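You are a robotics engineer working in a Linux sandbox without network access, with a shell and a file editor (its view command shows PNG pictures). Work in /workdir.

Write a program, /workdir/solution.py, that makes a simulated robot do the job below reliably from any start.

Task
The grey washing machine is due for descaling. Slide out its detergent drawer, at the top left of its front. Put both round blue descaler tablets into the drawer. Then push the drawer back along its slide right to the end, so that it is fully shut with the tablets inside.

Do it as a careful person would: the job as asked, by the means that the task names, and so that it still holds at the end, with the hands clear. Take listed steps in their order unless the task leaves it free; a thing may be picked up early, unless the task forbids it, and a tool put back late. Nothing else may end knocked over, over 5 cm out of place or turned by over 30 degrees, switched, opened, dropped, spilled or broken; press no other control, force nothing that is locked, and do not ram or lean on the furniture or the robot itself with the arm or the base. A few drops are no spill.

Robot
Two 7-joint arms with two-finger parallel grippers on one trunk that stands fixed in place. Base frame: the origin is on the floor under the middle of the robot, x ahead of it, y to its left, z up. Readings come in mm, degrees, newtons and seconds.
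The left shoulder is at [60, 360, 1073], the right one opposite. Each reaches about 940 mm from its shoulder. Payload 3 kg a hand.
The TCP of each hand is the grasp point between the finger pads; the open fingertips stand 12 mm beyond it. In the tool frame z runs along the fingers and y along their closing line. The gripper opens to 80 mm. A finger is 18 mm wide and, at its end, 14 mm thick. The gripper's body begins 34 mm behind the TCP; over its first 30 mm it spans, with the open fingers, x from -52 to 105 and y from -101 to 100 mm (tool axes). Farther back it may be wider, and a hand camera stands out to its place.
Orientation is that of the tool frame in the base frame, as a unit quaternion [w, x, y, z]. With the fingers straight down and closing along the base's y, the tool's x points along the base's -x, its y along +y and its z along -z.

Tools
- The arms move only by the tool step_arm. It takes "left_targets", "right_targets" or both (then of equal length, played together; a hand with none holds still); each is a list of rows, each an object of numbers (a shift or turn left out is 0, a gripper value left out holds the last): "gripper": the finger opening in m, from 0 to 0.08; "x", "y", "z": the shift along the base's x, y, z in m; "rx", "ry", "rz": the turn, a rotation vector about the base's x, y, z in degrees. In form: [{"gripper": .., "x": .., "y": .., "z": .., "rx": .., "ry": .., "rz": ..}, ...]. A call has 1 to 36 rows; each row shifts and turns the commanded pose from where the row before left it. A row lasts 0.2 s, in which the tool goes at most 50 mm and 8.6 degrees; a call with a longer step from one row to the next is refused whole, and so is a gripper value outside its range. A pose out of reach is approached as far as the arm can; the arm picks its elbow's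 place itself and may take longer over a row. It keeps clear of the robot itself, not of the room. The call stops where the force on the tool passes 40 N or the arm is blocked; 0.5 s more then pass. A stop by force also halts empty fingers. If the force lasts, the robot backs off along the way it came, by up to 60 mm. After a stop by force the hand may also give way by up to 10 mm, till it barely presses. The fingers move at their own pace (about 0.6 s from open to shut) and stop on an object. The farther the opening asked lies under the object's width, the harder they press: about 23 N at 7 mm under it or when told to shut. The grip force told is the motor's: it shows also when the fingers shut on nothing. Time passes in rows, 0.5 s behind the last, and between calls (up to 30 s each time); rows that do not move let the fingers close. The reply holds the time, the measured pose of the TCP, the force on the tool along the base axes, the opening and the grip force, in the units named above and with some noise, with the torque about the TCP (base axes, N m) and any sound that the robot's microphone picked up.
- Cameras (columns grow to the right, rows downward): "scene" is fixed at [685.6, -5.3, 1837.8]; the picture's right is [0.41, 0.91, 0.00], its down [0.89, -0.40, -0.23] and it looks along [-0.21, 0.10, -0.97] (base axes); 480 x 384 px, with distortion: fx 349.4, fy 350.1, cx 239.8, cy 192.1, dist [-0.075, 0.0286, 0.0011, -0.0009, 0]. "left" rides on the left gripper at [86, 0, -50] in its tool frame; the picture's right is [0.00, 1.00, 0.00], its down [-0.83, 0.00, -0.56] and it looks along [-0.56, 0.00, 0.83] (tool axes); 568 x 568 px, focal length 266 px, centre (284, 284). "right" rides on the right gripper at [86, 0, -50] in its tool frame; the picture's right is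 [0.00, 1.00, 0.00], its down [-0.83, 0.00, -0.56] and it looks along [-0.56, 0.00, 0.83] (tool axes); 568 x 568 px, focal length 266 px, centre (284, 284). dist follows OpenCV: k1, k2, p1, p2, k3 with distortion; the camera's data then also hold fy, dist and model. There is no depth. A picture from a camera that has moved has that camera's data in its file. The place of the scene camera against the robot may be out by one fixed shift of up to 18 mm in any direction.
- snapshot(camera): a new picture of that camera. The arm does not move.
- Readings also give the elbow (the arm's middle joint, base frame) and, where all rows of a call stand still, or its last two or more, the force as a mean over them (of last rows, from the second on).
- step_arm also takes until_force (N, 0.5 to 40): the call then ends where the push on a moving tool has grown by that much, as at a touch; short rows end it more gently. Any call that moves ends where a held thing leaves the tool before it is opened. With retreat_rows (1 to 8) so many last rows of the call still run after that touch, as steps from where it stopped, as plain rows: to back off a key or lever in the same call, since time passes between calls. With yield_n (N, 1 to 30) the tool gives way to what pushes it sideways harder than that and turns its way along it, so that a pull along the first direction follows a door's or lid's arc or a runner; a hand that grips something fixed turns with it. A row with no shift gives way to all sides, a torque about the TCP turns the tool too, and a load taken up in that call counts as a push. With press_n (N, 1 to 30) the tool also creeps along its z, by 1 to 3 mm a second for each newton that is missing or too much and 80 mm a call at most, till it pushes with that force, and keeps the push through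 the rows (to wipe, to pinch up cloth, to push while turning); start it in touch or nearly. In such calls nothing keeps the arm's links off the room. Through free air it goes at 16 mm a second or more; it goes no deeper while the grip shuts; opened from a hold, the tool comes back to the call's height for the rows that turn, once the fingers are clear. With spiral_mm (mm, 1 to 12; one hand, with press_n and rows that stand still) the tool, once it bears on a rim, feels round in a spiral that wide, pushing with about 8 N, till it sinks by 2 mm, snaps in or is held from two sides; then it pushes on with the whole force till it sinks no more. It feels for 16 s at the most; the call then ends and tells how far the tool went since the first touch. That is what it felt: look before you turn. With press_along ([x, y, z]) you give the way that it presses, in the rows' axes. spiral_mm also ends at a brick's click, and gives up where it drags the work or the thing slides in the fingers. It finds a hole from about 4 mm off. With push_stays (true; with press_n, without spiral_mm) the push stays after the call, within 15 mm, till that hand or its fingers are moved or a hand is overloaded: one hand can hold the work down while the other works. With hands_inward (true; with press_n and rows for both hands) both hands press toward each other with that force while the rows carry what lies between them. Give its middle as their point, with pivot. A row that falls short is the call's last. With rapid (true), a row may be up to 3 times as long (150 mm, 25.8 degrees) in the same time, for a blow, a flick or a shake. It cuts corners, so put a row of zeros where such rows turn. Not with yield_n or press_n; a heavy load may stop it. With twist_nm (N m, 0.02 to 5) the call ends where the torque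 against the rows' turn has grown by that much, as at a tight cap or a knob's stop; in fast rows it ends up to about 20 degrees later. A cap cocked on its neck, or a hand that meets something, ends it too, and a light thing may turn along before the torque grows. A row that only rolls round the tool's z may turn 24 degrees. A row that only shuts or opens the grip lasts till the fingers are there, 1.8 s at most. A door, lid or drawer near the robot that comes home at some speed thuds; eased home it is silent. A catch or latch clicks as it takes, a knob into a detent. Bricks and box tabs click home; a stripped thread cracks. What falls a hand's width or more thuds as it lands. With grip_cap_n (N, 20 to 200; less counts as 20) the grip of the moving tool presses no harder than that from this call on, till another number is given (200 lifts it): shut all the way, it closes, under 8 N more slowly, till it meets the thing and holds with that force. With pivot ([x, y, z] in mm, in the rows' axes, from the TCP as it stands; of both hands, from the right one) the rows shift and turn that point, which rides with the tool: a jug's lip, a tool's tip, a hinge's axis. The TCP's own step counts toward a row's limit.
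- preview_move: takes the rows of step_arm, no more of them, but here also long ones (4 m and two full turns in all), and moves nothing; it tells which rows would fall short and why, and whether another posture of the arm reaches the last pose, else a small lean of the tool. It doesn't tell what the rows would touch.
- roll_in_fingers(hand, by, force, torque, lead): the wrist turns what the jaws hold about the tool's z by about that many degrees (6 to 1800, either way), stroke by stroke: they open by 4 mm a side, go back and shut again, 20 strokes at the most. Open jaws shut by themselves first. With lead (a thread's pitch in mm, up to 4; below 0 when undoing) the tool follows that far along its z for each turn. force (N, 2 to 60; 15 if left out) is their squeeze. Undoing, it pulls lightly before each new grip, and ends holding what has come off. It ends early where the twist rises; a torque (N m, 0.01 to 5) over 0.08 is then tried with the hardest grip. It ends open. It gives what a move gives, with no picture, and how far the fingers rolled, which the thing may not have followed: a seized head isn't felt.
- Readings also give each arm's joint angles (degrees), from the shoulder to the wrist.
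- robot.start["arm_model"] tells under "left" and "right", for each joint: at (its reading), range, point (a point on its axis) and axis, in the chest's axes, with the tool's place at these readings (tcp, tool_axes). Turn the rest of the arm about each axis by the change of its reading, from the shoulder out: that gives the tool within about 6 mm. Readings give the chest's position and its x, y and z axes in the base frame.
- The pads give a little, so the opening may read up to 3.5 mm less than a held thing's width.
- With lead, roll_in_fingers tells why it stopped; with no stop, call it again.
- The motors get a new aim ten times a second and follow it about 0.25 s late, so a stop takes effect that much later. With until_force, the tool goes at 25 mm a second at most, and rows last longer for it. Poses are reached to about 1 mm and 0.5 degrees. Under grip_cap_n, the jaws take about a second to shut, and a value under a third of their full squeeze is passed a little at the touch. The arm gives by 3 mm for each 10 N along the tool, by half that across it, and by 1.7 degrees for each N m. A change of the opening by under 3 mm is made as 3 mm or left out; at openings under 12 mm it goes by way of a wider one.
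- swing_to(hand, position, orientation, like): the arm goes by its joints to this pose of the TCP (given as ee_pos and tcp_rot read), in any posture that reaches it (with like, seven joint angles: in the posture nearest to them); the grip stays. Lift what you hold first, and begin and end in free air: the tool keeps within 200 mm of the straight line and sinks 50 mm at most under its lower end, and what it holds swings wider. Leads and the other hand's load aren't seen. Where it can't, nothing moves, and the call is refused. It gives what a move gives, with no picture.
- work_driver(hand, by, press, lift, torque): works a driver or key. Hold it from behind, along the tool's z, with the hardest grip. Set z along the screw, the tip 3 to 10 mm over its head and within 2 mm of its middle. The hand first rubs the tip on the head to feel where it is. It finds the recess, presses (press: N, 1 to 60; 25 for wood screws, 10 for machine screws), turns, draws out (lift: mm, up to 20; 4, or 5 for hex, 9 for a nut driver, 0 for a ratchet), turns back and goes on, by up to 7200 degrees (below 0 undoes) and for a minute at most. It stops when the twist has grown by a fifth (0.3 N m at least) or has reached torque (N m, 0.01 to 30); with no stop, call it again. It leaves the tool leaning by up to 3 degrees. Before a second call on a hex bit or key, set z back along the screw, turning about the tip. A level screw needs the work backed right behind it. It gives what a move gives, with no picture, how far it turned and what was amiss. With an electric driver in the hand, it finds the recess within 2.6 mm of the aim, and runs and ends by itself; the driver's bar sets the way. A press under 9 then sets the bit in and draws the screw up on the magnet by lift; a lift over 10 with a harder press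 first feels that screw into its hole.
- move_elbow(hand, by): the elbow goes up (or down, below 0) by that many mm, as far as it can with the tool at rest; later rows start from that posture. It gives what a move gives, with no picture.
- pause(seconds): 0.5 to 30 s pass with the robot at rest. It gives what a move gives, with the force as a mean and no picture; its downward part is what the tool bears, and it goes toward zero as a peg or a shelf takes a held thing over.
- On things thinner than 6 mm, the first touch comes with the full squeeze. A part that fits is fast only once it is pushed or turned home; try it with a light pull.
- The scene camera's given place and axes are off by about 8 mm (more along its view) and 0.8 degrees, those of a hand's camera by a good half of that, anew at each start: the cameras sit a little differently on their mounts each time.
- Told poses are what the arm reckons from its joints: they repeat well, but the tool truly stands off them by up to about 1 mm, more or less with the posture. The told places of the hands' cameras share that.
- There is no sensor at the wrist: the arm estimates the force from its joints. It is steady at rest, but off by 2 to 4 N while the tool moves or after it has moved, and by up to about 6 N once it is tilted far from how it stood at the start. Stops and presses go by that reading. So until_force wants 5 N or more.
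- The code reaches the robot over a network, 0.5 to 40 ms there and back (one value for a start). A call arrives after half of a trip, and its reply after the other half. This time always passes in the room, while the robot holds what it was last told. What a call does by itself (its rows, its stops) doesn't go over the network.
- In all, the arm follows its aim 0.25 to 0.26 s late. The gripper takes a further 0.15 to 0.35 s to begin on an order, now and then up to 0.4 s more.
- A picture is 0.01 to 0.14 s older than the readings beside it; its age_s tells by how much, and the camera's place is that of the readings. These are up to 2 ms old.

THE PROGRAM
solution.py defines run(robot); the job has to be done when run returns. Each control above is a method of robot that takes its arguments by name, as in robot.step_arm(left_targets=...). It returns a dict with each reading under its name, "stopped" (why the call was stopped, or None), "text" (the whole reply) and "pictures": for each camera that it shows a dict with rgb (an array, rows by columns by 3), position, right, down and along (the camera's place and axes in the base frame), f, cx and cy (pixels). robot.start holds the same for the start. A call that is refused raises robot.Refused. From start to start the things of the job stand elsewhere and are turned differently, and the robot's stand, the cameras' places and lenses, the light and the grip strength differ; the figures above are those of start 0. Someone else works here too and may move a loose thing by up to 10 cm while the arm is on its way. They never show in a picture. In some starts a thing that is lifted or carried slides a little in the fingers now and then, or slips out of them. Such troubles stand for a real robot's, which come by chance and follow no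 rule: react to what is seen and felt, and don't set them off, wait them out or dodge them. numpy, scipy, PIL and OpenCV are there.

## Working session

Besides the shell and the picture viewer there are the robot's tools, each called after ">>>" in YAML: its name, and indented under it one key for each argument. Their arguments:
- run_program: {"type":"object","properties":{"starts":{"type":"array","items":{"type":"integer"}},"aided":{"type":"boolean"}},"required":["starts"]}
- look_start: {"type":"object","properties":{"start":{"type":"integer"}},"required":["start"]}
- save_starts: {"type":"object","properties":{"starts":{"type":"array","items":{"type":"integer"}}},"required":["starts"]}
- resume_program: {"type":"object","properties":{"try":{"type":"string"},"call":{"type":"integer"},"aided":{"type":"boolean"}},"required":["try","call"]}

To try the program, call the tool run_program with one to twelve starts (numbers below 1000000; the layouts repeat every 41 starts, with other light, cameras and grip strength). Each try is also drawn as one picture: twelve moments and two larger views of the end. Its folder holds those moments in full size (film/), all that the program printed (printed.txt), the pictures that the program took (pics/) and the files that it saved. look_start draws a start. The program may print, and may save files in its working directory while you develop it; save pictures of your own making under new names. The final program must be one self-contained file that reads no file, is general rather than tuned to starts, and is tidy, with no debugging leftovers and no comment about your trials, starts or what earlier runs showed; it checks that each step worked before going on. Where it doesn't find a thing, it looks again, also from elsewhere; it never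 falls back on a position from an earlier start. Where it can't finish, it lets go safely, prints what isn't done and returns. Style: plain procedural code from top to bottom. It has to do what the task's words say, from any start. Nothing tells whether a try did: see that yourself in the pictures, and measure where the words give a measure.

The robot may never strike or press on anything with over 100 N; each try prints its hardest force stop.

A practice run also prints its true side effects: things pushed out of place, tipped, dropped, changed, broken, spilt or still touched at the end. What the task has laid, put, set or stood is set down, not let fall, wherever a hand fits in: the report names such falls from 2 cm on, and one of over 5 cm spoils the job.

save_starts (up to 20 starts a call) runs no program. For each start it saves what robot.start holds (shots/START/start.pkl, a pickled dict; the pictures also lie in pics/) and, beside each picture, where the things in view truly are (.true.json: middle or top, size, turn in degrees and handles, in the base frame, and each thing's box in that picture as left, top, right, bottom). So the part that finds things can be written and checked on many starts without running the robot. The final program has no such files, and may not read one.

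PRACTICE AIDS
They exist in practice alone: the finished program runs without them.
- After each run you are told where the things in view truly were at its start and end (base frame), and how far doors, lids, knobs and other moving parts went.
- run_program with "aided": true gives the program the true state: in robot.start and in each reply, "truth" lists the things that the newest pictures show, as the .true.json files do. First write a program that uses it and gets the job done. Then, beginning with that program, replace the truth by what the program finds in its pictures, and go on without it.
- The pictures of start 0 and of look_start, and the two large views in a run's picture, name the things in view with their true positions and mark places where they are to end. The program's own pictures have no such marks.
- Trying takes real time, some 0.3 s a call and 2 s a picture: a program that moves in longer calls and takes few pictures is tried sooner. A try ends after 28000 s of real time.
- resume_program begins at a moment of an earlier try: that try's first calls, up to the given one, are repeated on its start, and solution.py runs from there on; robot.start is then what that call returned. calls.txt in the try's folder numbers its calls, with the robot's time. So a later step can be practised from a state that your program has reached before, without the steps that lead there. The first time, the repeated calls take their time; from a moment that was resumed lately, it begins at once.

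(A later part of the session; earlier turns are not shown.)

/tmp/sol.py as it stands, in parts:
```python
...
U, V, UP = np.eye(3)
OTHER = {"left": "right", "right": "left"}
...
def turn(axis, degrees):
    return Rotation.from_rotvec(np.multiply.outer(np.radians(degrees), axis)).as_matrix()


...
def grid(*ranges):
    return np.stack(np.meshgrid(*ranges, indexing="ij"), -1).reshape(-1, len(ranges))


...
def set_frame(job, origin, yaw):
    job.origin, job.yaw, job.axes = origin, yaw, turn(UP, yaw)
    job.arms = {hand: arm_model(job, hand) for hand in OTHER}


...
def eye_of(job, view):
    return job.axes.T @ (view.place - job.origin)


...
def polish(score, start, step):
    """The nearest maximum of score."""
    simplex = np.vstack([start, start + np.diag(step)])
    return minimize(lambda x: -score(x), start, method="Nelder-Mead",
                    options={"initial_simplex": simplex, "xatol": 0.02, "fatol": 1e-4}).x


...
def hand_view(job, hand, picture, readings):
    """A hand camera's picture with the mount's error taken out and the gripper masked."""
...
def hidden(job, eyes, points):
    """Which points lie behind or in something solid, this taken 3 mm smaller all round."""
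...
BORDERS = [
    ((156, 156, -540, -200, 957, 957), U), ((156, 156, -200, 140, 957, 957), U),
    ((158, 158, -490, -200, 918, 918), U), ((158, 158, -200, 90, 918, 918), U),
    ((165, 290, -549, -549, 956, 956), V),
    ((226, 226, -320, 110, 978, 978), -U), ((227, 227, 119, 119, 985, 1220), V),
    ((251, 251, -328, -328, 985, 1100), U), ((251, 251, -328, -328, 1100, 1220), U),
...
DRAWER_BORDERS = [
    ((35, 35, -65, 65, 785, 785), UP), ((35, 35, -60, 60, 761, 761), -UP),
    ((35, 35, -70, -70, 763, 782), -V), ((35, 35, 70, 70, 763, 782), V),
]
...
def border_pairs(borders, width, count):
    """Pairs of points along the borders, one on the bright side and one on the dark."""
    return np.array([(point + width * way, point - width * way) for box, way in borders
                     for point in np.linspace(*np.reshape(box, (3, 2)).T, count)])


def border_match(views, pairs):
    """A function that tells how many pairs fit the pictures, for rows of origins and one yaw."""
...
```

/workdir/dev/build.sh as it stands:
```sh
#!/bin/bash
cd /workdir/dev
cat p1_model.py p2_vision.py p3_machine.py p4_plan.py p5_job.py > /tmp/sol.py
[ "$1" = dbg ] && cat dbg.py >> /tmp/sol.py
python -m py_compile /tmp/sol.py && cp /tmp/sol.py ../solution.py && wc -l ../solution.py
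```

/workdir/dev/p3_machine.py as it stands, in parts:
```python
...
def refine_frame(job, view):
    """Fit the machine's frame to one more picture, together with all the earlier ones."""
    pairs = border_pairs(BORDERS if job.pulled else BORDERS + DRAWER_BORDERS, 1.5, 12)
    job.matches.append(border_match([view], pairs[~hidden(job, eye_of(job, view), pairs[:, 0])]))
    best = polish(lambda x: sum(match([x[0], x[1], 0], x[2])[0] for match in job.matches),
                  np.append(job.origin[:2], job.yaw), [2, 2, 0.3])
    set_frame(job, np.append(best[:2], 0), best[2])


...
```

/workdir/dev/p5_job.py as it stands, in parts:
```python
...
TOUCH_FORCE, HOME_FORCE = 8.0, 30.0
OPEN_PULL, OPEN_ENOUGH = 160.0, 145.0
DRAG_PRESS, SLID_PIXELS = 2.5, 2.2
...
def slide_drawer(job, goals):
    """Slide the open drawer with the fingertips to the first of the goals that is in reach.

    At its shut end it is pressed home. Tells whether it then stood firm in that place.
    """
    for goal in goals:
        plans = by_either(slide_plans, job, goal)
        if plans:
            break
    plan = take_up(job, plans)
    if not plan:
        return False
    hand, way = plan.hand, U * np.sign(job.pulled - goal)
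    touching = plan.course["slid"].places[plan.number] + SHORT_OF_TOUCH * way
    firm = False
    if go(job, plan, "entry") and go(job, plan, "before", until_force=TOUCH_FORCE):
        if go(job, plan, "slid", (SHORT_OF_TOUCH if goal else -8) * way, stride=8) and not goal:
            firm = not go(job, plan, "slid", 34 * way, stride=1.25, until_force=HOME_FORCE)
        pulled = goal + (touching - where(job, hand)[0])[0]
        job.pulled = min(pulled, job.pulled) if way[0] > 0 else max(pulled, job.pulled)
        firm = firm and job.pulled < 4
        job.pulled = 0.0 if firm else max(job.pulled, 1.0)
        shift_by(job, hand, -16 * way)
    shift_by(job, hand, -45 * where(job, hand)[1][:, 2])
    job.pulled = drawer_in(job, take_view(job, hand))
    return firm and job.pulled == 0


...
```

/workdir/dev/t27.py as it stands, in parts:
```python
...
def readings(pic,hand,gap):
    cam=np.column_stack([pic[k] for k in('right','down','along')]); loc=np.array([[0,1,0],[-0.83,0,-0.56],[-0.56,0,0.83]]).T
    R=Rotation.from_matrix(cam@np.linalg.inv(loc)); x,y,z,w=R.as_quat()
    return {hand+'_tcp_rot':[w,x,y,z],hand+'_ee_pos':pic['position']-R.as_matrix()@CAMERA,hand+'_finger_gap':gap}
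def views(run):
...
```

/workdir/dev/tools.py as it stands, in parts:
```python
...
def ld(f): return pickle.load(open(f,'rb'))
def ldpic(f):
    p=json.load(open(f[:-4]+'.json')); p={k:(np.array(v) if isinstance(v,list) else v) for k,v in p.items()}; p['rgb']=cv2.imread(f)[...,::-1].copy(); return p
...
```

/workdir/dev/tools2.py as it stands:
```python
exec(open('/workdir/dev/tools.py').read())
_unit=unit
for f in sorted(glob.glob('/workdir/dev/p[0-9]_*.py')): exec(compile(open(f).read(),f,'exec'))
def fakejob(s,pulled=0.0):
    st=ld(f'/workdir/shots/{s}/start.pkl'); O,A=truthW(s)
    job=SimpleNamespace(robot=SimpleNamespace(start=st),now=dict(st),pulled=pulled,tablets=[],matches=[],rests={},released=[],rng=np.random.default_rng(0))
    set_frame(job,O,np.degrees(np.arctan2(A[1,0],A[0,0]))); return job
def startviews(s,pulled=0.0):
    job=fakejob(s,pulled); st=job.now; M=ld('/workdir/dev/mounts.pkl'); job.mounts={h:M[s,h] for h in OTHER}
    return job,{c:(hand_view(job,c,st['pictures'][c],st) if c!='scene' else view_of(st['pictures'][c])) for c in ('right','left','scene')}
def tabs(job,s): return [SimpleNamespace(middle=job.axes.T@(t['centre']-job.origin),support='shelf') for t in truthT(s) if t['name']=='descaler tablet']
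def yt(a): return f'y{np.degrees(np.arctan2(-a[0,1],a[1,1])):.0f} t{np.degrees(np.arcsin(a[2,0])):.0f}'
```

```bash
cd /workdir; export OMP_NUM_THREADS=1; cat > dev/t38.py <<'E'
import sys; A=sys.argv[1:]; sys.argv=sys.argv[:1]
exec(open('dev/t27.py').read())
D=[]
for run in A:
    L=ld(run+'/log.pkl'); s=int(run.split('start')[1]); t=fakejob(s%41); vs=[]
    snaps=[i for i,r in enumerate(L) if r['control']=='snapshot']
    for (job,view,f,prev),i in zip(views(run),snaps):
        if i+1<len(L) and (np.any(L[i+1]['origin']!=L[i]['origin']) or L[i+1]['yaw']!=L[i]['yaw']): vs.append((vars(view),job.pulled))
    sv=[]
    for h in OTHER:
        pic=ldpic(f'{run}/pics/000_{h}.png'); sv.append(vars(hand_view(job,h,pic,readings(pic,h,80.2))))
    D.append((run,t.origin,t.yaw,L[0]['origin'],L[0]['yaw'],sv,vs))
pickle.dump(D,open('/tmp/frameviews.pkl','wb')); print(len(D),[len(d[-1]) for d in D])
E
python dev/t38.py runs/022_* runs/023_start1{23,25,31,43} runs/029_* runs/030_* runs/016_*
cat > dev/t39.py <<'E'
exec(open('dev/tools2.py').read())
np.set_printoptions(precision=1,suppress=True,linewidth=220)
D=pickle.load(open('/tmp/frameviews.pkl','rb')); job=fakejob(0)
def trial(w,coarse,width=1.5,byd=False):
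    first=[];last=[]
    for run,O,Y,o,y,sv,vs in D:
        set_frame(job,o,y); job.tablets=[]
        m0=border_match([SimpleNamespace(**v) for v in sv],border_pairs(BORDERS + DRAWER_BORDERS, 2.5, 6)); M=[(w,m0)]; E=[]
        for v,p in vs:
            view=SimpleNamespace(**v); job.pulled=p
            pairs = border_pairs(BORDERS if p else BORDERS + DRAWER_BORDERS, width, 12)
            M.append((1,border_match([view], pairs[~hidden(job, eye_of(job, view), pairs[:, 0])])))
            x=np.append(job.origin[:2], job.yaw)
            if coarse:
                best=-1e9
                for dy in (-0.4,0,0.4):
                    os=job.origin+grid(np.arange(-4,5,2.),np.arange(-4,5,2.),[0.]); sc=sum(a*m(os,job.yaw+dy) for a,m in M)
                    if sc.max()>best: best=sc.max(); x=np.append(os[sc.argmax(),:2],job.yaw+dy)
            b=polish(lambda x: sum(a*m([x[0], x[1], 0], x[2])[0] for a,m in M),x,[2,2,0.3])
            job.origin,job.yaw,job.axes=np.append(b[:2],0),b[2],turn(UP,b[2])
            E.append([*(turn(UP,Y).T@(job.origin-O))[:2],(job.yaw-Y)*10])
        first.append(E[0]); last.append(E[min(len(E)-1,2)])
    f,l=np.array(first),np.array(last)
    print(w,coarse,width,'first mean',f.mean(0),'sd',f.std(0),'max',np.abs(f).max(0),'| third mean',l.mean(0),'sd',l.std(0),'max',np.abs(l).max(0),flush=True); return f,l
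f,l=trial(1,False); print(l.T)
for a in [(1,True),(0.5,False),(0.5,True),(0.25,False),(0.25,True),(0.5,True,2.2)]: f,l=trial(*a)
E
python dev/t39.py
```

```text
30 [5, 9, 14, 9, 5, 8, 8, 37, 6, 10, 8, 11, 9, 19, 11, 8, 9, 7, 12, 13, 24, 9, 5, 16, 7, 10, 11, 17, 9, 9]
1 False 1.5 first mean [ 0.4 -0.1 -0.1] sd [2.1 1.1 2.4] max [7.2 2.3 8. ] | third mean [ 0.3 -0.1  0.2] sd [2.  1.2 2.1] max [6.  2.5 4.5]
[[ 0.  -1.1 -1.3 -1.9  1.7  1.3  2.6 -3.3  1.3  0.4  0.8  3.7 -1.8  2.7 -0.5  0.4  6.   1.5 -2.3 -2.8  2.7  0.1 -1.5  1.3 -0.2  2.4 -0.6 -0.5 -2.1  0.3]
 [-0.3 -1.1  0.9 -1.2  0.1  0.6  0.5 -0.2 -2.5 -1.8 -0.6  1.2  0.8  0.5 -0.7  2.2  0.5 -1.  -2.3 -1.   1.1  1.3 -0.1 -0.2  1.2  1.3  0.4 -1.7 -1.3  0.7]
 [ 1.9  0.9  1.2  3.7  1.2 -2.2 -3.3  3.   0.4  1.2  0.2 -2.   2.8 -2.2 -1.4  0.3 -4.5 -1.2  2.2  1.  -3.3  2.9  2.8 -2.1 -0.5 -2.1  2.7  1.6  0.6 -0.3]]
1 True 1.5 first mean [ 0.4 -0.1 -0.2] sd [2.2 1.1 2.4] max [7.4 2.3 8. ] | third mean [ 0.3 -0.1  0.2] sd [2.  1.2 2.1] max [5.9 2.6 4.4]
0.5 False 1.5 first mean [ 0.1 -0.2  0.3] sd [1.6 1.1 2.3] max [3.6 2.5 4.7] | third mean [0.1 0.1 0.5] sd [1.7 1.1 2.1] max [3.5 2.6 3.4]
0.5 True 1.5 first mean [ 0.2 -0.1  0.2] sd [2.  1.1 2.8] max [7.5 2.5 8.7] | third mean [0.1 0.1 0.6] sd [1.7 1.1 2.1] max [3.5 2.6 3.3]
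0.25 False 1.5 first mean [-0.1 -0.2  0.8] sd [1.8 1.2 2.7] max [5.6 2.6 7.7] | third mean [-0.1 -0.   1. ] sd [1.9 1.2 2.4] max [4.6 2.8 5.1]
0.25 True 1.5 first mean [-0.2 -0.4  0.9] sd [1.7 1.2 2.6] max [5.6 2.6 7.8] | third mean [-0.2 -0.1  1. ] sd [1.8 1.2 2.3] max [4.8 2.9 5.5]
0.5 True 2.2 first mean [0.  0.  0.3] sd [1.8 1.2 2.5] max [6.6 2.1 8.1] | third mean [-0.3 -0.2  0.9] sd [1.8 1.1 2.1] max [4.4 2.4 5.2]
```

```bash
cd /workdir/dev; python - <<'E'
def sub(path, old, new):
    s=open(path).read(); assert s.count(old)==1,(path,old,s.count(old)); open(path,'w').write(s.replace(old,new))
sub('p3_machine.py','BORDERS + DRAWER_BORDERS, 1.5, 12)','BORDERS + DRAWER_BORDERS, 1.5, 24)')
sub('p5_job.py','firm and job.pulled < 4','firm and job.pulled < SHUT_TOLERANCE')
sub('p5_job.py','OPEN_PULL, OPEN_ENOUGH = 160.0, 145.0','OPEN_PULL, OPEN_ENOUGH, SHUT_TOLERANCE = 160.0, 145.0, 8.0')
E
cd ..; dev/build.sh dbg; for r in runs/030_*; do echo $r; grep -h "slid \[" $r/trace.txt | tail -1 | cut -c1-90;  grep -h " low \[" $r/trace.txt | cut -c1-110; done
```

```text
1362 ../solution.py
runs/030_start205
169 step_ r slid [ 12.3  -8.4 815.6] F[ 0.7 -3.1  2. ] g0.0/22 arm80 j20 stopped in row 18
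64 step_ l low [-59.9   6.8 764.7] F[0.5 0.8 0.7] g30.4/27 arm36 j31  
86 step_ l low [  73.3 -168.7  881. ] F[-1.2  2.2  5.3] g30.4/27 arm78 j34  
109 step_ l low [-62.8 -15.  764.4] F[0.9 1.3 1.1] g30.4/27 arm36 j30  
runs/030_start207
120 step_ r slid [ 19.1 -38.4 819.4] F[-6.8 -4.9  1. ] g0.0/27 arm51 j32 stopped in row 22
53 step_ l low [-75.1   9.6 763.2] F[-0.   0.6  1.8] g30.4/39 arm29 j21  
79 step_ r low [  80.2 -182.8  878.4] F[-0.4 -0.9  1.4] g30.4/39 arm58 j40  
105 step_ l low [-56.2 -15.6 768.4] F[-1.4  1.5  2.3] g30.4/39 arm40 j22  
runs/030_start213
158 step_ l slid [ 20.2 -21.7 814.9] F[-6.8 -2.4 -1.4] g0.0/15 arm-17 j40 stopped in row 2
50 step_ r low [  73.7 -228.   880. ] F[1.4 1.6 6.6] g30.4/22 arm74 j41  
78 step_ l low [-76.7   8.4 764.1] F[-1.7  0.3  1.1] g30.6/22 arm38 j26  
115 step_ r low [  73.6 -180.7  878.4] F[ 1.6 -0.6  3.2] g30.6/22 arm65 j19  
144 step_ l low [-63.1 -15.2 761.9] F[-2.  -0.3 -2.1] g30.6/22 arm38 j37  
runs/030_start216
144 step_ l slid [ 18.8  19.9 821.2] F[-15.8  -7.7   3.4] g0.0/32 arm43 j7 stopped in row 
34 step_ l low [  74.7 -145.4  880.6] F[ 1.4 -0.   4.6] g30.0/42 arm84 j41  
78 step_ l low [-58.7 -20.8 779.9] F[ 0.1  0.3 -0.4] g29.6/42 arm38 j23  
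99 step_ l low [  73.9 -246.6  881.6] F[-0.6  0.6  4.8] g29.6/42 arm87 j48  
132 step_ l low [-49.2   6.  775. ] F[ 0.8 -0.4  0.9] g29.6/42 arm39 j11  
runs/030_start225
222 step_ l slid [ 16.3  -1.7 822.5] F[-11.2  -1.5   1.2] g0.0/25 arm40 j16 stopped in row
41 step_ r low [  76.8 -298.9  880. ] F[0.7 1.8 2.2] g30.2/39 arm65 j38  
69 step_ l low [-48.8  -9.  782. ] F[-0.4  1.5 -1. ] g30.2/39 arm37 j9  
94 step_ r low [  76.2 -231.4  880.6] F[1.5 2.  1.6] g30.2/38 arm77 j26  
205 step_ l low [-73.4 -15.3 775.3] F[-1.3  1.9 -0.7] g30.2/38 arm28 j19  
runs/030_start231
120 step_ r slid [ 18.6 -15.  818. ] F[-2.2 -1.2  0.7] g0.0/30 arm48 j46 stopped in row 27
38 step_ r low [-66.2   9.8 762.2] F[ 0.   0.7 -0.5] g30.4/40 arm35 j34  
103 step_ l low [-61.  -17.  765.9] F[ 0.1 -1.6 -0.8] g30.1/41 arm29 j50  
runs/030_start237
97 step_ r slid [ 21.1 -22.5 818.8] F[-6.9 -4.4  1.6] g0.0/26 arm39 j15 stopped in row 21 
54 step_ l low [-64.1   3.2 764.2] F[0.3 0.3 0.5] g30.4/32 arm27 j25  
81 step_ l low [-48.9 -15.2 768.4] F[ 1.5 -0.   1.5] g30.4/33 arm26 j25  
runs/030_start238
167 step_ l slid [ 17.1 -16.8 824.3] F[-12.9  -4.2   1.4] g0.0/25 arm66 j42 stopped in row
40 step_ r low [  71.9 -218.3  879.2] F[-0.3 -2.4  7.2] g30.2/37 arm63 j40  
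69 step_ l low [-63.3  10.3 763. ] F[ 0.1  1.  -0.5] g30.4/37 arm39 j26  
126 step_ r low [  77.  -190.   888.3] F[ 1.3 -1.6  0.9] g29.5/35 arm71 j21 stopped in row 5 (right hand): the
155 step_ l low [-51.3 -21.8 776. ] F[1.1 0.8 1.2] g30.5/37 arm37 j41  
```

>>> run_program:
  starts: [226,232,240,219,236,209,212,215,221,228]

```text
start 226: the program ran to its end; ended at 323 s after 171 calls; force stops 0; side effects: none; picture: runs/031_start226/film.png
truly, at the start (base frame, mm): detergent drawer middle [978.0, 195.0, 763.0], slid to 0.0 (shut 0.0, open 164.0); descaler tablet middle [755.0, -164.0, 966.0], turned 24.0 degrees; descaler tablet middle [769.0, -233.0, 966.0], turned -158.0 degrees; microwave time dial middle [865.0, -98.0, 1108.0], turned to 0.0 degrees (shut 0.0, open 300.0); microwave start button middle [858.0, -117.0, 1048.0], slid to -0.0 (shut 0.0, open 3.0); air freshener pot middle [781.0, -329.0, 990.0], turned -135.0 degrees; microwave stop button middle [884.0, -92.0, 1048.0], slid to -0.0 (shut 0.0, open 3.0); microwave door release button middle [868.0, -101.0, 1005.0], slid to -0.0 (shut 0.0, open 10.0); bag clip middle [943.0, -87.0, 1225.0], turned -133.0 degrees; bag clip jaw middle [942.0, -88.0, 1232.0], turned to -0.0 degrees (shut 0.0, open 120.0); dish rag middle [629.0, -308.0, 843.0], its own corners [[629.0, -262.0, 837.0], [522.0, -308.0, 838.0], [630.0, -408.0, 837.0], [721.0, -322.0, 838.0]], 75% lying open; laundry soap bottle middle [688.0, -394.0, 916.0], turned -125.0 degrees; pothos plant middle [869.0, -390.0, 1116.0], turned -135.0 degrees
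truly, at the end (base frame, mm): detergent drawer middle [978.0, 195.0, 763.0], slid to -0.0 (shut 0.0, open 164.0); laundry soap bottle middle [688.0, -394.0, 916.0], turned -125.0 degrees; dish rag middle [629.0, -308.0, 843.0], its own corners [[629.0, -262.0, 837.0], [522.0, -308.0, 838.0], [630.0, -408.0, 837.0], [721.0, -322.0, 838.0]], 75% lying open; kitchen tap spout middle [524.0, -817.0, 1072.0], turned to 0.0 degrees (shut 0.0, open -45.0); air freshener pot middle [781.0, -329.0, 990.0], turned -135.0 degrees
truly, parts that move: detergent drawer slides from 0 (shut) to 164 (open) mm: 0 at the start, 0 to 160.5 on the way, -0 at the end; microwave time dial turns from 0 (shut) to 300 (open) degrees: 0 at the start, 0 to 0 on the way, 0 at the end; microwave start button slides from 0 (shut) to 3 (open) mm: -0 at the start, -0 to -0 on the way, -0 at the end; microwave stop button slides from 0 (shut) to 3 (open) mm: -0 at the start, -0 to -0 on the way, -0 at the end; microwave door release button slides from 0 (shut) to 10 (open) mm: -0 at the start, -0 to -0 on the way, -0 at the end; bag clip jaw turns from 0 (shut) to 120 (open) degrees: -0 at the start, -0 to -0 on the way, -0 at the end; kitchen tap spout turns from 0 (shut) to -45 (open) degrees: 0 at the start, 0 to 0 on the way, 0 at the end; washing machine programme dial turns from 0 (shut) to 250 (open) degrees: 0 at the start, 0 to 0 on the way, 0 at the end
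Both tablets are in the drawer and it is shut.
['] frame [913.2 260.8] -45.00 tray[ 11.7 -22.7]0.93 tray[-91.7   7.4]0.87'] ['397.0', '396.6', '398.4', '389.4', '404.2', '405.3']

start 232: the program ran to its end; ended at 308 s after 155 calls; force stops 0; side effects: none; picture: runs/031_start232/film.png
truly, at the start (base frame, mm): detergent drawer middle [978.0, 196.0, 763.0], slid to 0.0 (shut 0.0, open 164.0); descaler tablet middle [763.0, -221.0, 966.0], turned -171.0 degrees; descaler tablet middle [718.0, -278.0, 966.0], turned -155.0 degrees; air freshener pot middle [781.0, -329.0, 990.0], turned -135.0 degrees; laundry soap bottle middle [688.0, -394.0, 916.0], turned -125.0 degrees; microwave time dial middle [865.0, -98.0, 1108.0], turned to 0.0 degrees (shut 0.0, open 300.0); microwave start button middle [858.0, -117.0, 1048.0], slid to -0.0 (shut 0.0, open 3.0); dish rag middle [629.0, -308.0, 843.0], its own corners [[629.0, -262.0, 837.0], [522.0, -308.0, 838.0], [630.0, -408.0, 837.0], [721.0, -322.0, 838.0]], 75% lying open; pothos plant middle [869.0, -390.0, 1116.0], turned -135.0 degrees; microwave stop button middle [884.0, -91.0, 1048.0], slid to -0.0 (shut 0.0, open 3.0); microwave door release button middle [868.0, -101.0, 1005.0], slid to -0.0 (shut 0.0, open 10.0); bag clip jaw middle [942.0, -88.0, 1232.0], turned to -0.0 degrees (shut 0.0, open 120.0); bag clip middle [943.0, -87.0, 1225.0], turned -133.0 degrees
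truly, at the end (base frame, mm): detergent drawer middle [978.0, 196.0, 763.0], slid to -0.0 (shut 0.0, open 164.0); laundry soap bottle middle [688.0, -394.0, 916.0], turned -125.0 degrees; kitchen tap spout middle [524.0, -817.0, 1072.0], turned to 0.0 degrees (shut 0.0, open -45.0); dish rag middle [629.0, -308.0, 843.0], its own corners [[629.0, -262.0, 837.0], [522.0, -308.0, 838.0], [630.0, -408.0, 837.0], [721.0, -322.0, 838.0]], 75% lying open; air freshener pot middle [781.0, -329.0, 990.0], turned -135.0 degrees
truly, parts that move: detergent drawer slides from 0 (shut) to 164 (open) mm: 0 at the start, 0 to 156.7 on the way, -0 at the end; microwave time dial turns from 0 (shut) to 300 (open) degrees: 0 at the start, 0 to 0 on the way, 0 at the end; microwave start button slides from 0 (shut) to 3 (open) mm: -0 at the start, -0 to -0 on the way, -0 at the end; microwave stop button slides from 0 (shut) to 3 (open) mm: -0 at the start, -0 to -0 on the way, -0 at the end; microwave door release button slides from 0 (shut) to 10 (open) mm: -0 at the start, -0 to -0 on the way, -0 at the end; bag clip jaw turns from 0 (shut) to 120 (open) degrees: -0 at the start, -0 to -0 on the way, -0 at the end; washing machine programme dial turns from 0 (shut) to 250 (open) degrees: 0 at the start, 0 to 0 on the way, 0 at the end; microwave door turns from 0 (shut) to 88 (open) degrees: 0 at the start, 0 to 0 on the way, 0 at the end
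Both tablets are in the drawer and it is shut.
['] frame [912.2 260.1] -44.67 tray[-50.  -10.7]0.92 tray[-79.   -2.6]0.87'] ['380.2', '367.6', '371.3', '371.4', '382.3', '382.8']

start 240: the program ran to its end; ended at 305 s after 153 calls; force stops 0; side effects: none; picture: runs/031_start240/film.png
truly, at the start (base frame, mm): detergent drawer middle [978.0, 125.0, 763.0], slid to 0.0 (shut 0.0, open 164.0); descaler tablet middle [761.0, -237.0, 966.0], turned -56.0 degrees; descaler tablet middle [669.0, -308.0, 966.0], turned -50.0 degrees; microwave time dial middle [865.0, -169.0, 1108.0], turned to 0.0 degrees (shut 0.0, open 300.0); microwave start button middle [858.0, -188.0, 1048.0], slid to -0.0 (shut 0.0, open 3.0); microwave stop button middle [884.0, -162.0, 1048.0], slid to -0.0 (shut 0.0, open 3.0); air freshener pot middle [781.0, -399.0, 990.0], turned -135.0 degrees; microwave door release button middle [868.0, -172.0, 1005.0], slid to -0.0 (shut 0.0, open 10.0); dish rag middle [629.0, -379.0, 843.0], its own corners [[629.0, -333.0, 837.0], [522.0, -378.0, 838.0], [630.0, -479.0, 837.0], [721.0, -393.0, 838.0]], 75% lying open; bag clip jaw middle [942.0, -158.0, 1232.0], turned to -0.0 degrees (shut 0.0, open 120.0); bag clip middle [943.0, -158.0, 1225.0], turned -133.0 degrees; laundry soap bottle middle [688.0, -464.0, 916.0], turned -125.0 degrees
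truly, at the end (base frame, mm): detergent drawer middle [978.0, 125.0, 763.0], slid to 0.0 (shut 0.0, open 164.0); dish rag middle [629.0, -379.0, 843.0], its own corners [[629.0, -333.0, 837.0], [522.0, -378.0, 838.0], [630.0, -479.0, 837.0], [721.0, -393.0, 838.0]], 75% lying open; laundry soap bottle middle [688.0, -464.0, 916.0], turned -125.0 degrees
truly, parts that move: detergent drawer slides from 0 (shut) to 164 (open) mm: 0 at the start, 0 to 159.3 on the way, 0 at the end; microwave time dial turns from 0 (shut) to 300 (open) degrees: 0 at the start, 0 to 0 on the way, 0 at the end; microwave start button slides from 0 (shut) to 3 (open) mm: -0 at the start, -0 to -0 on the way, -0 at the end; microwave stop button slides from 0 (shut) to 3 (open) mm: -0 at the start, -0 to -0 on the way, -0 at the end; microwave door release button slides from 0 (shut) to 10 (open) mm: -0 at the start, -0 to -0 on the way, -0 at the end; bag clip jaw turns from 0 (shut) to 120 (open) degrees: -0 at the start, -0 to -0 on the way, -0 at the end; washing machine programme dial turns from 0 (shut) to 250 (open) degrees: 0 at the start, 0 to 0 on the way, 0 at the end; microwave door turns from 0 (shut) to 88 (open) degrees: 0 at the start, 0 to 0 on the way, 0 at the end
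Both tablets are in the drawer and it is shut.
['] frame [915.8 188.1] -45.09 tray[-46.7 -12.8]0.86 tray[-71.8 -22.6]0.60'] ['384.6', '385.6', '378.5', '378.7']

start 219: the program ran to its end; ended at 296 s after 149 calls; force stops 0; side effects: none; picture: runs/031_start219/film.png
truly, at the start (base frame, mm): detergent drawer middle [837.0, 54.0, 763.0], slid to 0.0 (shut 0.0, open 164.0); descaler tablet middle [672.0, -319.0, 966.0], turned -133.0 degrees; descaler tablet middle [607.0, -406.0, 966.0], turned 145.0 degrees; microwave time dial middle [723.0, -240.0, 1108.0], turned to 0.0 degrees (shut 0.0, open 300.0); microwave start button middle [717.0, -258.0, 1048.0], slid to -0.0 (shut 0.0, open 3.0); air freshener pot middle [640.0, -470.0, 990.0], turned -135.0 degrees; microwave stop button middle [742.0, -233.0, 1048.0], slid to -0.0 (shut 0.0, open 3.0); microwave door release button middle [727.0, -243.0, 1005.0], slid to -0.0 (shut 0.0, open 10.0); bag clip middle [801.0, -228.0, 1225.0], turned -133.0 degrees; bag clip jaw middle [800.0, -229.0, 1232.0], turned to -0.0 degrees (shut 0.0, open 120.0); pothos plant middle [727.0, -532.0, 1116.0], turned -135.0 degrees; laundry soap bottle middle [547.0, -535.0, 916.0], turned -125.0 degrees; dish rag middle [488.0, -449.0, 843.0], its own corners [[488.0, -403.0, 837.0], [380.0, -449.0, 838.0], [489.0, -550.0, 837.0], [580.0, -464.0, 838.0]], 75% lying open; microwave door middle [893.0, -98.0, 1098.0], turned to 0.0 degrees (shut 0.0, open 88.0); white storage tub middle [921.0, -259.0, 1289.0], turned -137.0 degrees; washroom door middle [525.0, 615.0, 998.0], turned to 0.0 degrees (shut 0.0, open 88.0)
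truly, at the end (base frame, mm): detergent drawer middle [837.0, 54.0, 763.0], slid to 0.0 (shut 0.0, open 164.0); dish rag middle [488.0, -449.0, 843.0], its own corners [[488.0, -403.0, 837.0], [380.0, -449.0, 838.0], [489.0, -550.0, 837.0], [580.0, -464.0, 838.0]], 75% lying open; laundry soap bottle middle [547.0, -535.0, 916.0], turned -125.0 degrees; washroom door middle [525.0, 615.0, 998.0], turned to 0.0 degrees (shut 0.0, open 88.0); air freshener pot middle [640.0, -470.0, 990.0], turned -135.0 degrees
truly, parts that move: detergent drawer slides from 0 (shut) to 164 (open) mm: 0 at the start, 0 to 157.9 on the way, 0 at the end; microwave time dial turns from 0 (shut) to 300 (open) degrees: 0 at the start, 0 to 0 on the way, 0 at the end; microwave start button slides from 0 (shut) to 3 (open) mm: -0 at the start, -0 to -0 on the way, -0 at the end; microwave stop button slides from 0 (shut) to 3 (open) mm: -0 at the start, -0 to -0 on the way, -0 at the end; microwave door release button slides from 0 (shut) to 10 (open) mm: -0 at the start, -0 to -0 on the way, -0 at the end; bag clip jaw turns from 0 (shut) to 120 (open) degrees: -0 at the start, -0 to -0 on the way, -0 at the end; microwave door turns from 0 (shut) to 88 (open) degrees: 0 at the start, 0 to 0 on the way, 0 at the end; washroom door turns from 0 (shut) to 88 (open) degrees: 0 at the start, 0 to 0 on the way, 0 at the end
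Both tablets are in the drawer and it is shut.
['] frame [772.  119.5] -45.19 tray[-59.4  15.9]0.95 tray[-76.2 -16.3]0.93'] ['384.8', '384.8', '383.5', '383.3']

start 236: the program ran to its end; ended at 205 s after 107 calls; force stops 0; side effects: none; picture: runs/031_start236/film.png
truly, at the start (base frame, mm): detergent drawer middle [908.0, 196.0, 763.0], slid to 0.0 (shut 0.0, open 164.0); descaler tablet middle [714.0, -239.0, 966.0], turned -143.0 degrees; descaler tablet middle [639.0, -228.0, 966.0], turned -123.0 degrees; microwave time dial middle [794.0, -98.0, 1108.0], turned to 0.0 degrees (shut 0.0, open 300.0); microwave start button middle [787.0, -117.0, 1048.0], slid to -0.0 (shut 0.0, open 3.0); bag clip jaw middle [871.0, -88.0, 1232.0], turned to -0.0 degrees (shut 0.0, open 120.0); bag clip middle [872.0, -87.0, 1225.0], turned -133.0 degrees; microwave stop button middle [813.0, -91.0, 1048.0], slid to -0.0 (shut 0.0, open 3.0); microwave door release button middle [797.0, -101.0, 1005.0], slid to -0.0 (shut 0.0, open 10.0); air freshener pot middle [711.0, -329.0, 990.0], turned -135.0 degrees; pothos plant middle [798.0, -390.0, 1116.0], turned -135.0 degrees; white storage tub middle [992.0, -118.0, 1289.0], turned -137.0 degrees; laundry soap bottle middle [617.0, -394.0, 916.0], turned -125.0 degrees; dish rag middle [558.0, -308.0, 843.0], its own corners [[559.0, -262.0, 837.0], [451.0, -308.0, 838.0], [560.0, -408.0, 837.0], [650.0, -322.0, 838.0]], 75% lying open; pink strainer tub middle [1019.0, -92.0, 1302.0], turned -137.0 degrees; microwave door middle [964.0, 44.0, 1098.0], turned to 0.0 degrees (shut 0.0, open 88.0)
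truly, at the end (base frame, mm): detergent drawer middle [908.0, 196.0, 763.0], slid to 0.0 (shut 0.0, open 164.0); washroom door middle [596.0, 756.0, 998.0], turned to 0.0 degrees (shut 0.0, open 88.0)
truly, parts that move: detergent drawer slides from 0 (shut) to 164 (open) mm: 0 at the start, 0 to 159 on the way, 0 at the end; microwave time dial turns from 0 (shut) to 300 (open) degrees: 0 at the start, 0 to 0 on the way, 0 at the end; microwave start button slides from 0 (shut) to 3 (open) mm: -0 at the start, -0 to -0 on the way, -0 at the end; bag clip jaw turns from 0 (shut) to 120 (open) degrees: -0 at the start, -0 to -0 on the way, -0 at the end; microwave stop button slides from 0 (shut) to 3 (open) mm: -0 at the start, -0 to -0 on the way, -0 at the end; microwave door release button slides from 0 (shut) to 10 (open) mm: -0 at the start, -0 to -0 on the way, -0 at the end; microwave door turns from 0 (shut) to 88 (open) degrees: 0 at the start, 0 to 0 on the way, 0 at the end; washing machine programme dial turns from 0 (shut) to 250 (open) degrees: 0 at the start, 0 to 0 on the way, 0 at the end
Both tablets are in the drawer and it is shut.
['] frame [842. 260.] -45.14 tray[-62.2 -16. ]0.95 tray[-66.7  17.8]0.90'] ['401.6', '401.5', '409.3', '409.5']

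start 209: the program ran to its end; ended at 290 s after 138 calls; force stops 0; side effects: none; picture: runs/031_start209/film.png
truly, at the start (base frame, mm): detergent drawer middle [696.0, -17.0, 763.0], slid to 0.0 (shut 0.0, open 164.0); descaler tablet middle [508.0, -360.0, 966.0], turned -96.0 degrees; descaler tablet middle [446.0, -486.0, 966.0], turned 4.0 degrees; microwave time dial middle [582.0, -310.0, 1108.0], turned to 0.0 degrees (shut 0.0, open 300.0); bag clip jaw middle [659.0, -300.0, 1232.0], turned to -0.0 degrees (shut 0.0, open 120.0); bag clip middle [660.0, -299.0, 1225.0], turned -133.0 degrees; microwave start button middle [575.0, -329.0, 1048.0], slid to -0.0 (shut 0.0, open 3.0); microwave stop button middle [601.0, -304.0, 1048.0], slid to -0.0 (shut 0.0, open 3.0); microwave door release button middle [585.0, -313.0, 1005.0], slid to -0.0 (shut 0.0, open 10.0); white storage tub middle [780.0, -330.0, 1289.0], turned -137.0 degrees; microwave door middle [752.0, -169.0, 1098.0], turned to 0.0 degrees (shut 0.0, open 88.0); air freshener pot middle [499.0, -541.0, 990.0], turned -135.0 degrees; pink strainer tub middle [807.0, -305.0, 1302.0], turned -137.0 degrees; wad of plastic bags middle [798.0, -469.0, 1257.0]; pothos plant middle [586.0, -602.0, 1116.0], turned -135.0 degrees
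truly, at the end (base frame, mm): detergent drawer middle [696.0, -17.0, 763.0], slid to 0.0 (shut 0.0, open 164.0); descaler tablet middle [702.0, -12.0, 738.0], turned -36.0 degrees; descaler tablet middle [676.0, -16.0, 745.0], turned 41.0 degrees; washroom door middle [384.0, 544.0, 998.0], turned to 0.0 degrees (shut 0.0, open 88.0); dish rag middle [346.0, -520.0, 843.0], its own corners [[347.0, -474.0, 837.0], [239.0, -520.0, 838.0], [348.0, -620.0, 837.0], [438.0, -534.0, 838.0]], 75% lying open; laundry soap bottle middle [405.0, -606.0, 916.0], turned -125.0 degrees; air freshener pot middle [499.0, -541.0, 990.0], turned -135.0 degrees
truly, parts that move: detergent drawer slides from 0 (shut) to 164 (open) mm: 0 at the start, 0 to 160.5 on the way, 0 at the end; microwave time dial turns from 0 (shut) to 300 (open) degrees: 0 at the start, 0 to 0 on the way, 0 at the end; bag clip jaw turns from 0 (shut) to 120 (open) degrees: -0 at the start, -0 to -0 on the way, -0 at the end; microwave start button slides from 0 (shut) to 3 (open) mm: -0 at the start, -0 to -0 on the way, -0 at the end; microwave stop button slides from 0 (shut) to 3 (open) mm: -0 at the start, -0 to -0 on the way, -0 at the end; microwave door release button slides from 0 (shut) to 10 (open) mm: -0 at the start, -0 to -0 on the way, -0 at the end; microwave door turns from 0 (shut) to 88 (open) degrees: 0 at the start, 0 to 0 on the way, 0 at the end; washroom door turns from 0 (shut) to 88 (open) degrees: 0 at the start, 0 to 0 on the way, 0 at the end
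Both tablets are in the drawer and it is shut.
['] frame [627.5  48. ] -44.58 tray[-66.2  12.9]0.88 tray[-82.6  -9.1]0.87'] ['376.4', '375.4', '378.5', '378.0']

start 212: the program ran to its end; ended at 164 s after 84 calls; force stops 0; side effects: none; picture: runs/031_start212/film.png
truly, at the start (base frame, mm): detergent drawer middle [696.0, -87.0, 763.0], slid to 0.0 (shut 0.0, open 164.0); descaler tablet middle [504.0, -398.0, 966.0], turned 144.0 degrees; descaler tablet middle [455.0, -471.0, 966.0], turned 153.0 degrees; microwave time dial middle [582.0, -381.0, 1108.0], turned to 0.0 degrees (shut 0.0, open 300.0); microwave start button middle [575.0, -400.0, 1048.0], slid to -0.0 (shut 0.0, open 3.0); air freshener pot middle [499.0, -612.0, 990.0], turned -135.0 degrees; microwave stop button middle [601.0, -374.0, 1048.0], slid to -0.0 (shut 0.0, open 3.0); microwave door release button middle [585.0, -384.0, 1005.0], slid to -0.0 (shut 0.0, open 10.0); bag clip middle [660.0, -370.0, 1225.0], turned -133.0 degrees; bag clip jaw middle [659.0, -370.0, 1232.0], turned to -0.0 degrees (shut 0.0, open 120.0); pothos plant middle [586.0, -673.0, 1116.0], turned -135.0 degrees; laundry soap bottle middle [405.0, -677.0, 916.0], turned -125.0 degrees; white storage tub middle [780.0, -400.0, 1289.0], turned -137.0 degrees; dish rag middle [346.0, -591.0, 843.0], its own corners [[347.0, -545.0, 837.0], [239.0, -591.0, 838.0], [348.0, -691.0, 837.0], [438.0, -605.0, 838.0]], 75% lying open; microwave door middle [752.0, -239.0, 1098.0], turned to 0.0 degrees (shut 0.0, open 88.0); pink strainer tub middle [807.0, -375.0, 1302.0], turned -137.0 degrees
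truly, at the end (base frame, mm): detergent drawer middle [696.0, -87.0, 763.0], slid to 0.0 (shut 0.0, open 164.0); laundry soap bottle middle [405.0, -677.0, 916.0], turned -125.0 degrees; washroom door middle [384.0, 473.0, 998.0], turned to 0.0 degrees (shut 0.0, open 88.0); air freshener pot middle [499.0, -612.0, 990.0], turned -135.0 degrees; dish rag middle [346.0, -591.0, 843.0], its own corners [[347.0, -545.0, 837.0], [239.0, -591.0, 838.0], [348.0, -691.0, 837.0], [438.0, -605.0, 838.0]], 75% lying open
truly, parts that move: detergent drawer slides from 0 (shut) to 164 (open) mm: 0 at the start, 0 to 161.3 on the way, 0 at the end; microwave time dial turns from 0 (shut) to 300 (open) degrees: 0 at the start, 0 to 0 on the way, 0 at the end; microwave start button slides from 0 (shut) to 3 (open) mm: -0 at the start, -0 to -0 on the way, -0 at the end; microwave stop button slides from 0 (shut) to 3 (open) mm: -0 at the start, -0 to -0 on the way, -0 at the end; microwave door release button slides from 0 (shut) to 10 (open) mm: -0 at the start, -0 to -0 on the way, -0 at the end; bag clip jaw turns from 0 (shut) to 120 (open) degrees: -0 at the start, -0 to -0 on the way, -0 at the end; microwave door turns from 0 (shut) to 88 (open) degrees: 0 at the start, 0 to 0 on the way, 0 at the end; washing machine start button slides from 0 (shut) to 3 (open) mm: -0 at the start, -0 to -0 on the way, -0 at the end
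Both tablets are in the drawer and it is shut.
['] frame [633.  -22.6] -45.05 tray[-62.9 -13.9]0.97 tray[-87.3   9.6]0.94'] ['387.1', '386.7', '398.2', '398.4']

start 215: the program ran to its end; ended at 195 s after 99 calls; force stops 0; side effects: none; picture: runs/031_start215/film.png
truly, at the start (base frame, mm): detergent drawer middle [837.0, 125.0, 763.0], slid to 0.0 (shut 0.0, open 164.0); descaler tablet middle [683.0, -288.0, 966.0], turned 129.0 degrees; descaler tablet middle [617.0, -323.0, 966.0], turned 75.0 degrees; microwave time dial middle [723.0, -169.0, 1108.0], turned to 0.0 degrees (shut 0.0, open 300.0); microwave start button middle [717.0, -188.0, 1048.0], slid to -0.0 (shut 0.0, open 3.0); bag clip jaw middle [800.0, -158.0, 1232.0], turned to -0.0 degrees (shut 0.0, open 120.0); bag clip middle [801.0, -158.0, 1225.0], turned -133.0 degrees; microwave stop button middle [742.0, -162.0, 1048.0], slid to -0.0 (shut 0.0, open 3.0); air freshener pot middle [640.0, -400.0, 990.0], turned -135.0 degrees; microwave door release button middle [727.0, -172.0, 1005.0], slid to -0.0 (shut 0.0, open 10.0); pothos plant middle [727.0, -461.0, 1116.0], turned -135.0 degrees; white storage tub middle [921.0, -188.0, 1289.0], turned -137.0 degrees; pink strainer tub middle [948.0, -163.0, 1302.0], turned -137.0 degrees; laundry soap bottle middle [547.0, -465.0, 916.0], turned -125.0 degrees; microwave door middle [893.0, -27.0, 1098.0], turned to 0.0 degrees (shut 0.0, open 88.0); washing machine programme dial middle [659.0, 51.0, 792.0], turned to 0.0 degrees (shut 0.0, open 250.0)
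truly, at the end (base frame, mm): detergent drawer middle [837.0, 125.0, 763.0], slid to 0.0 (shut 0.0, open 164.0); washroom door middle [525.0, 686.0, 998.0], turned to 0.0 degrees (shut 0.0, open 88.0); laundry soap bottle middle [547.0, -465.0, 916.0], turned -125.0 degrees
truly, parts that move: detergent drawer slides from 0 (shut) to 164 (open) mm: 0 at the start, 0 to 158.5 on the way, 0 at the end; microwave time dial turns from 0 (shut) to 300 (open) degrees: 0 at the start, 0 to 0 on the way, 0 at the end; microwave start button slides from 0 (shut) to 3 (open) mm: -0 at the start, -0 to -0 on the way, -0 at the end; bag clip jaw turns from 0 (shut) to 120 (open) degrees: -0 at the start, -0 to -0 on the way, -0 at the end; microwave stop button slides from 0 (shut) to 3 (open) mm: -0 at the start, -0 to -0 on the way, -0 at the end; microwave door release button slides from 0 (shut) to 10 (open) mm: -0 at the start, -0 to -0 on the way, -0 at the end; microwave door turns from 0 (shut) to 88 (open) degrees: 0 at the start, 0 to 0 on the way, 0 at the end; washing machine programme dial turns from 0 (shut) to 250 (open) degrees: 0 at the start, 0 to 0 on the way, 0 at the end
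Both tablets are in the drawer and it is shut.
['] frame [773.4 187.5] -45.21 tray[-61.2 -23.2]0.96 tray[-71.4  16.3]0.93'] ['379.6', '379.7', '383.9', '383.8']

start 221: the program ran to its end; ended at 205 s after 111 calls; force stops 0; side effects: none; picture: runs/031_start221/film.png
truly, at the start (base frame, mm): detergent drawer middle [837.0, 125.0, 763.0], slid to 0.0 (shut 0.0, open 164.0); descaler tablet middle [668.0, -287.0, 966.0], turned -115.0 degrees; descaler tablet middle [566.0, -310.0, 966.0], turned 1.0 degrees; microwave time dial middle [724.0, -169.0, 1108.0], turned to 0.0 degrees (shut 0.0, open 300.0); microwave start button middle [717.0, -188.0, 1048.0], slid to -0.0 (shut 0.0, open 3.0); bag clip jaw middle [801.0, -158.0, 1232.0], turned to -0.0 degrees (shut 0.0, open 120.0); bag clip middle [801.0, -158.0, 1225.0], turned -133.0 degrees; microwave stop button middle [742.0, -162.0, 1048.0], slid to -0.0 (shut 0.0, open 3.0); microwave door release button middle [727.0, -172.0, 1005.0], slid to -0.0 (shut 0.0, open 10.0); air freshener pot middle [640.0, -399.0, 990.0], turned -135.0 degrees; white storage tub middle [921.0, -188.0, 1289.0], turned -137.0 degrees; microwave door middle [893.0, -27.0, 1098.0], turned to 0.0 degrees (shut 0.0, open 88.0); pothos plant middle [727.0, -461.0, 1116.0], turned -135.0 degrees
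truly, at the end (base frame, mm): detergent drawer middle [837.0, 125.0, 763.0], slid to 0.0 (shut 0.0, open 164.0); washroom door middle [525.0, 686.0, 998.0], turned to 0.0 degrees (shut 0.0, open 88.0); laundry soap bottle middle [547.0, -464.0, 916.0], turned -125.0 degrees
truly, parts that move: detergent drawer slides from 0 (shut) to 164 (open) mm: 0 at the start, 0 to 159.5 on the way, 0 at the end; microwave time dial turns from 0 (shut) to 300 (open) degrees: 0 at the start, 0 to 0 on the way, 0 at the end; microwave start button slides from 0 (shut) to 3 (open) mm: -0 at the start, -0 to -0 on the way, -0 at the end; bag clip jaw turns from 0 (shut) to 120 (open) degrees: -0 at the start, -0 to -0 on the way, -0 at the end; microwave stop button slides from 0 (shut) to 3 (open) mm: -0 at the start, -0 to -0 on the way, -0 at the end; microwave door release button slides from 0 (shut) to 10 (open) mm: -0 at the start, -0 to -0 on the way, -0 at the end; microwave door turns from 0 (shut) to 88 (open) degrees: 0 at the start, 0 to 0 on the way, 0 at the end; washing machine programme dial turns from 0 (shut) to 250 (open) degrees: 0 at the start, 0 to 0 on the way, 0 at the end
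Both tablets are in the drawer and it is shut.
['] frame [774.6 187.6] -45.05 tray[-59.3 -16.1]0.94 tray[-81.8  12.4]0.92'] ['374.4', '374.2', '393.8', '393.1']

start 228: the program ran to its end; ended at 251 s after 133 calls; force stops 0; side effects: none; picture: runs/031_start228/film.png
truly, at the start (base frame, mm): detergent drawer middle [837.0, 125.0, 763.0], slid to 0.0 (shut 0.0, open 164.0); descaler tablet middle [642.0, -219.0, 966.0], turned 57.0 degrees; descaler tablet middle [566.0, -301.0, 966.0], turned -108.0 degrees; microwave time dial middle [724.0, -169.0, 1108.0], turned to 0.0 degrees (shut 0.0, open 300.0); microwave start button middle [717.0, -188.0, 1048.0], slid to -0.0 (shut 0.0, open 3.0); microwave stop button middle [742.0, -162.0, 1048.0], slid to -0.0 (shut 0.0, open 3.0); microwave door release button middle [727.0, -172.0, 1005.0], slid to -0.0 (shut 0.0, open 10.0); air freshener pot middle [640.0, -399.0, 990.0], turned -135.0 degrees; bag clip middle [801.0, -158.0, 1225.0], turned -133.0 degrees; bag clip jaw middle [801.0, -158.0, 1232.0], turned to -0.0 degrees (shut 0.0, open 120.0); pothos plant middle [727.0, -461.0, 1116.0], turned -135.0 degrees; white storage tub middle [921.0, -188.0, 1289.0], turned -137.0 degrees; laundry soap bottle middle [547.0, -464.0, 916.0], turned -125.0 degrees; dish rag middle [488.0, -379.0, 843.0], its own corners [[488.0, -333.0, 837.0], [380.0, -378.0, 838.0], [489.0, -479.0, 837.0], [580.0, -393.0, 838.0]], 75% lying open; microwave door middle [893.0, -27.0, 1098.0], turned to 0.0 degrees (shut 0.0, open 88.0); pink strainer tub middle [948.0, -163.0, 1302.0], turned -137.0 degrees
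truly, at the end (base frame, mm): detergent drawer middle [837.0, 125.0, 763.0], slid to -0.0 (shut 0.0, open 164.0); washroom door middle [525.0, 686.0, 998.0], turned to 0.0 degrees (shut 0.0, open 88.0); laundry soap bottle middle [547.0, -464.0, 916.0], turned -125.0 degrees
truly, parts that move: detergent drawer slides from 0 (shut) to 164 (open) mm: 0 at the start, 0 to 158.4 on the way, -0 at the end; microwave time dial turns from 0 (shut) to 300 (open) degrees: 0 at the start, 0 to 0 on the way, 0 at the end; microwave start button slides from 0 (shut) to 3 (open) mm: -0 at the start, -0 to -0 on the way, -0 at the end; microwave stop button slides from 0 (shut) to 3 (open) mm: -0 at the start, -0 to -0 on the way, -0 at the end; microwave door release button slides from 0 (shut) to 10 (open) mm: -0 at the start, -0 to -0 on the way, -0 at the end; bag clip jaw turns from 0 (shut) to 120 (open) degrees: -0 at the start, -0 to -0 on the way, -0 at the end; microwave door turns from 0 (shut) to 88 (open) degrees: 0 at the start, 0 to 0 on the way, 0 at the end; washing machine programme dial turns from 0 (shut) to 250 (open) degrees: 0 at the start, 0 to 0 on the way, 0 at the end
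Both tablets are in the drawer and it is shut.
['] frame [772.  189.9] -44.86 tray[-63.6 -19.9]0.96 tray[-77.7  12.2]0.92'] ['386.8', '386.7', '392.5', '392.6']
```

```bash
cd /workdir; for r in runs/030_* runs/031_*; do grep -E ' arm(-[0-9]+|[0-9]) | j(-[0-9]+|[0-2])( |$)' $r/trace.txt | cut -c1-100 | sed "s/^/${r#runs/} /"; done; echo; for r in runs/030_* runs/031_*; do grep -E 'stopped|heard|NONE' $r/trace.txt | grep -v ' slid \[' | cut -c1-125 | sed "s/^/${r#runs/} /"; done; echo; grep -h "take_up" runs/03[01]_*/trace.txt | grep -c inf;  grep -H "take_up" runs/03[01]_*/trace.txt | grep inf | cut -c1-100
```

```text
030_start213 157 step_ l slid [  5.2 -22.7 814.3] F[-4.5 -1.4 -2.2] g0.0/14 arm-18 j42  
030_start213 158 step_ l slid [ 20.2 -21.7 814.9] F[-6.8 -2.4 -1.4] g0.0/15 arm-17 j40 stopped in row 22 (left ha
031_start219 139 step_ l slid [  5.9 -31.2 820.1] F[-2.8  0.1  0.2] g0.0/19 arm-2 j34  
031_start219 140 step_ l slid [ 19.2 -30.7 820. ] F[-4.2 -0.3 -1. ] g0.0/19 arm-1 j35 stopped in row 21 (left han
031_start228 121 step_ l slid [  6.4 -20.4 818. ] F[-1.1  2.  -1.3] g0.0/14 arm7 j45  
031_start228 122 step_ l slid [ 18.6 -19.5 818.6] F[-3.2  0.1  0.6] g0.0/13 arm9 j45 stopped in row 21 (left hand
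031_start232 147 step_ l slid [  7.5  10.9 817.3] F[-3.1  0.4  0.1] g0.0/25 arm-25 j25  
031_start232 148 step_ l slid [ 19.7  12.8 817.8] F[-4.1 -0.4  0.2] g0.0/26 arm-25 j20 stopped in row 19 (left ha
031_start236 99 step_ l slid [  6.2  19.6 814.5] F[ 0.1  0.1 -1.9] g0.0/21 arm-36 j33  
031_start236 100 step_ l slid [ 19.2  20.1 814.2] F[-3.4 -0.4  0.5] g0.0/21 arm-37 j34 stopped in row 21 (left ha
031_start240 145 step_ l slid [  8.1   4.1 813.9] F[-2.3  1.3  3.3] g0.0/16 arm-43 j19  
031_start240 146 step_ l slid [ 17.3   5.  813.8] F[-4.2  1.4  2. ] g0.0/16 arm-43 j13 stopped in row 14 (left ha

030_start216 54 step_ l  [ 74.7 -31.1 889.8] F[-0.9  1.1  0.8] g29.6/42 arm86 j17 stopped in row 9 (left hand): the force on the tool chan
030_start225 130 step_ l  [ 66.7 -51.4 892.4] F[-2.7  2.4 -0.9] g30.2/39 arm84 j14 stopped in row 14 (left hand): the force on the tool ch
030_start231 75 step_ r  [ 79.7 -16.2 883.9] F[-0.5  1.8 -0.7] g30.4/41 arm29 j31 stopped in row 7 (right hand): the force on the tool cha
030_start238 126 step_ r low [  77.  -190.   888.3] F[ 1.3 -1.6  0.9] g29.5/35 arm71 j21 stopped in row 5 (right hand): the force on the t
031_start209 85 step_ r low [  77.9 -177.7  885.1] F[ 1.8 -1.7  0.1] g29.9/38 arm80 j53 stopped in row 5 (right hand): the force on the to
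031_start226 37 step_ l low [  78.4 -176.5  888.8] F[1.8 0.9 1.5] g29.4/40 arm94 j44 stopped in row 5 (left hand): the force on the tool c
031_start226 57 step_ l low [  77.6 -229.3  884.9] F[ 0.6 -0.2  2.6] g29.6/40 arm78 j39 stopped in row 5 (left hand): the force on the too
031_start226 110 step_ l  [ 76.1 -45.6 887.9] F[ 1.7 -0.4  2.4] g29.9/40 arm85 j21 stopped in row 10 (left hand): the force on the tool ch
031_start232 87 step_ l  [ 79.5 -34.2 888.1] F[-0.2 -1.1  0.7] g29.7/35 arm82 j14 stopped in row 9 (left hand): the force on the tool chan
031_start236 61 step_ l low [  77.6 -211.7  881.7] F[2.1 0.3 1.1] g30.0/30 arm88 j50 stopped in row 5 (left hand): the force on the tool c

0
```

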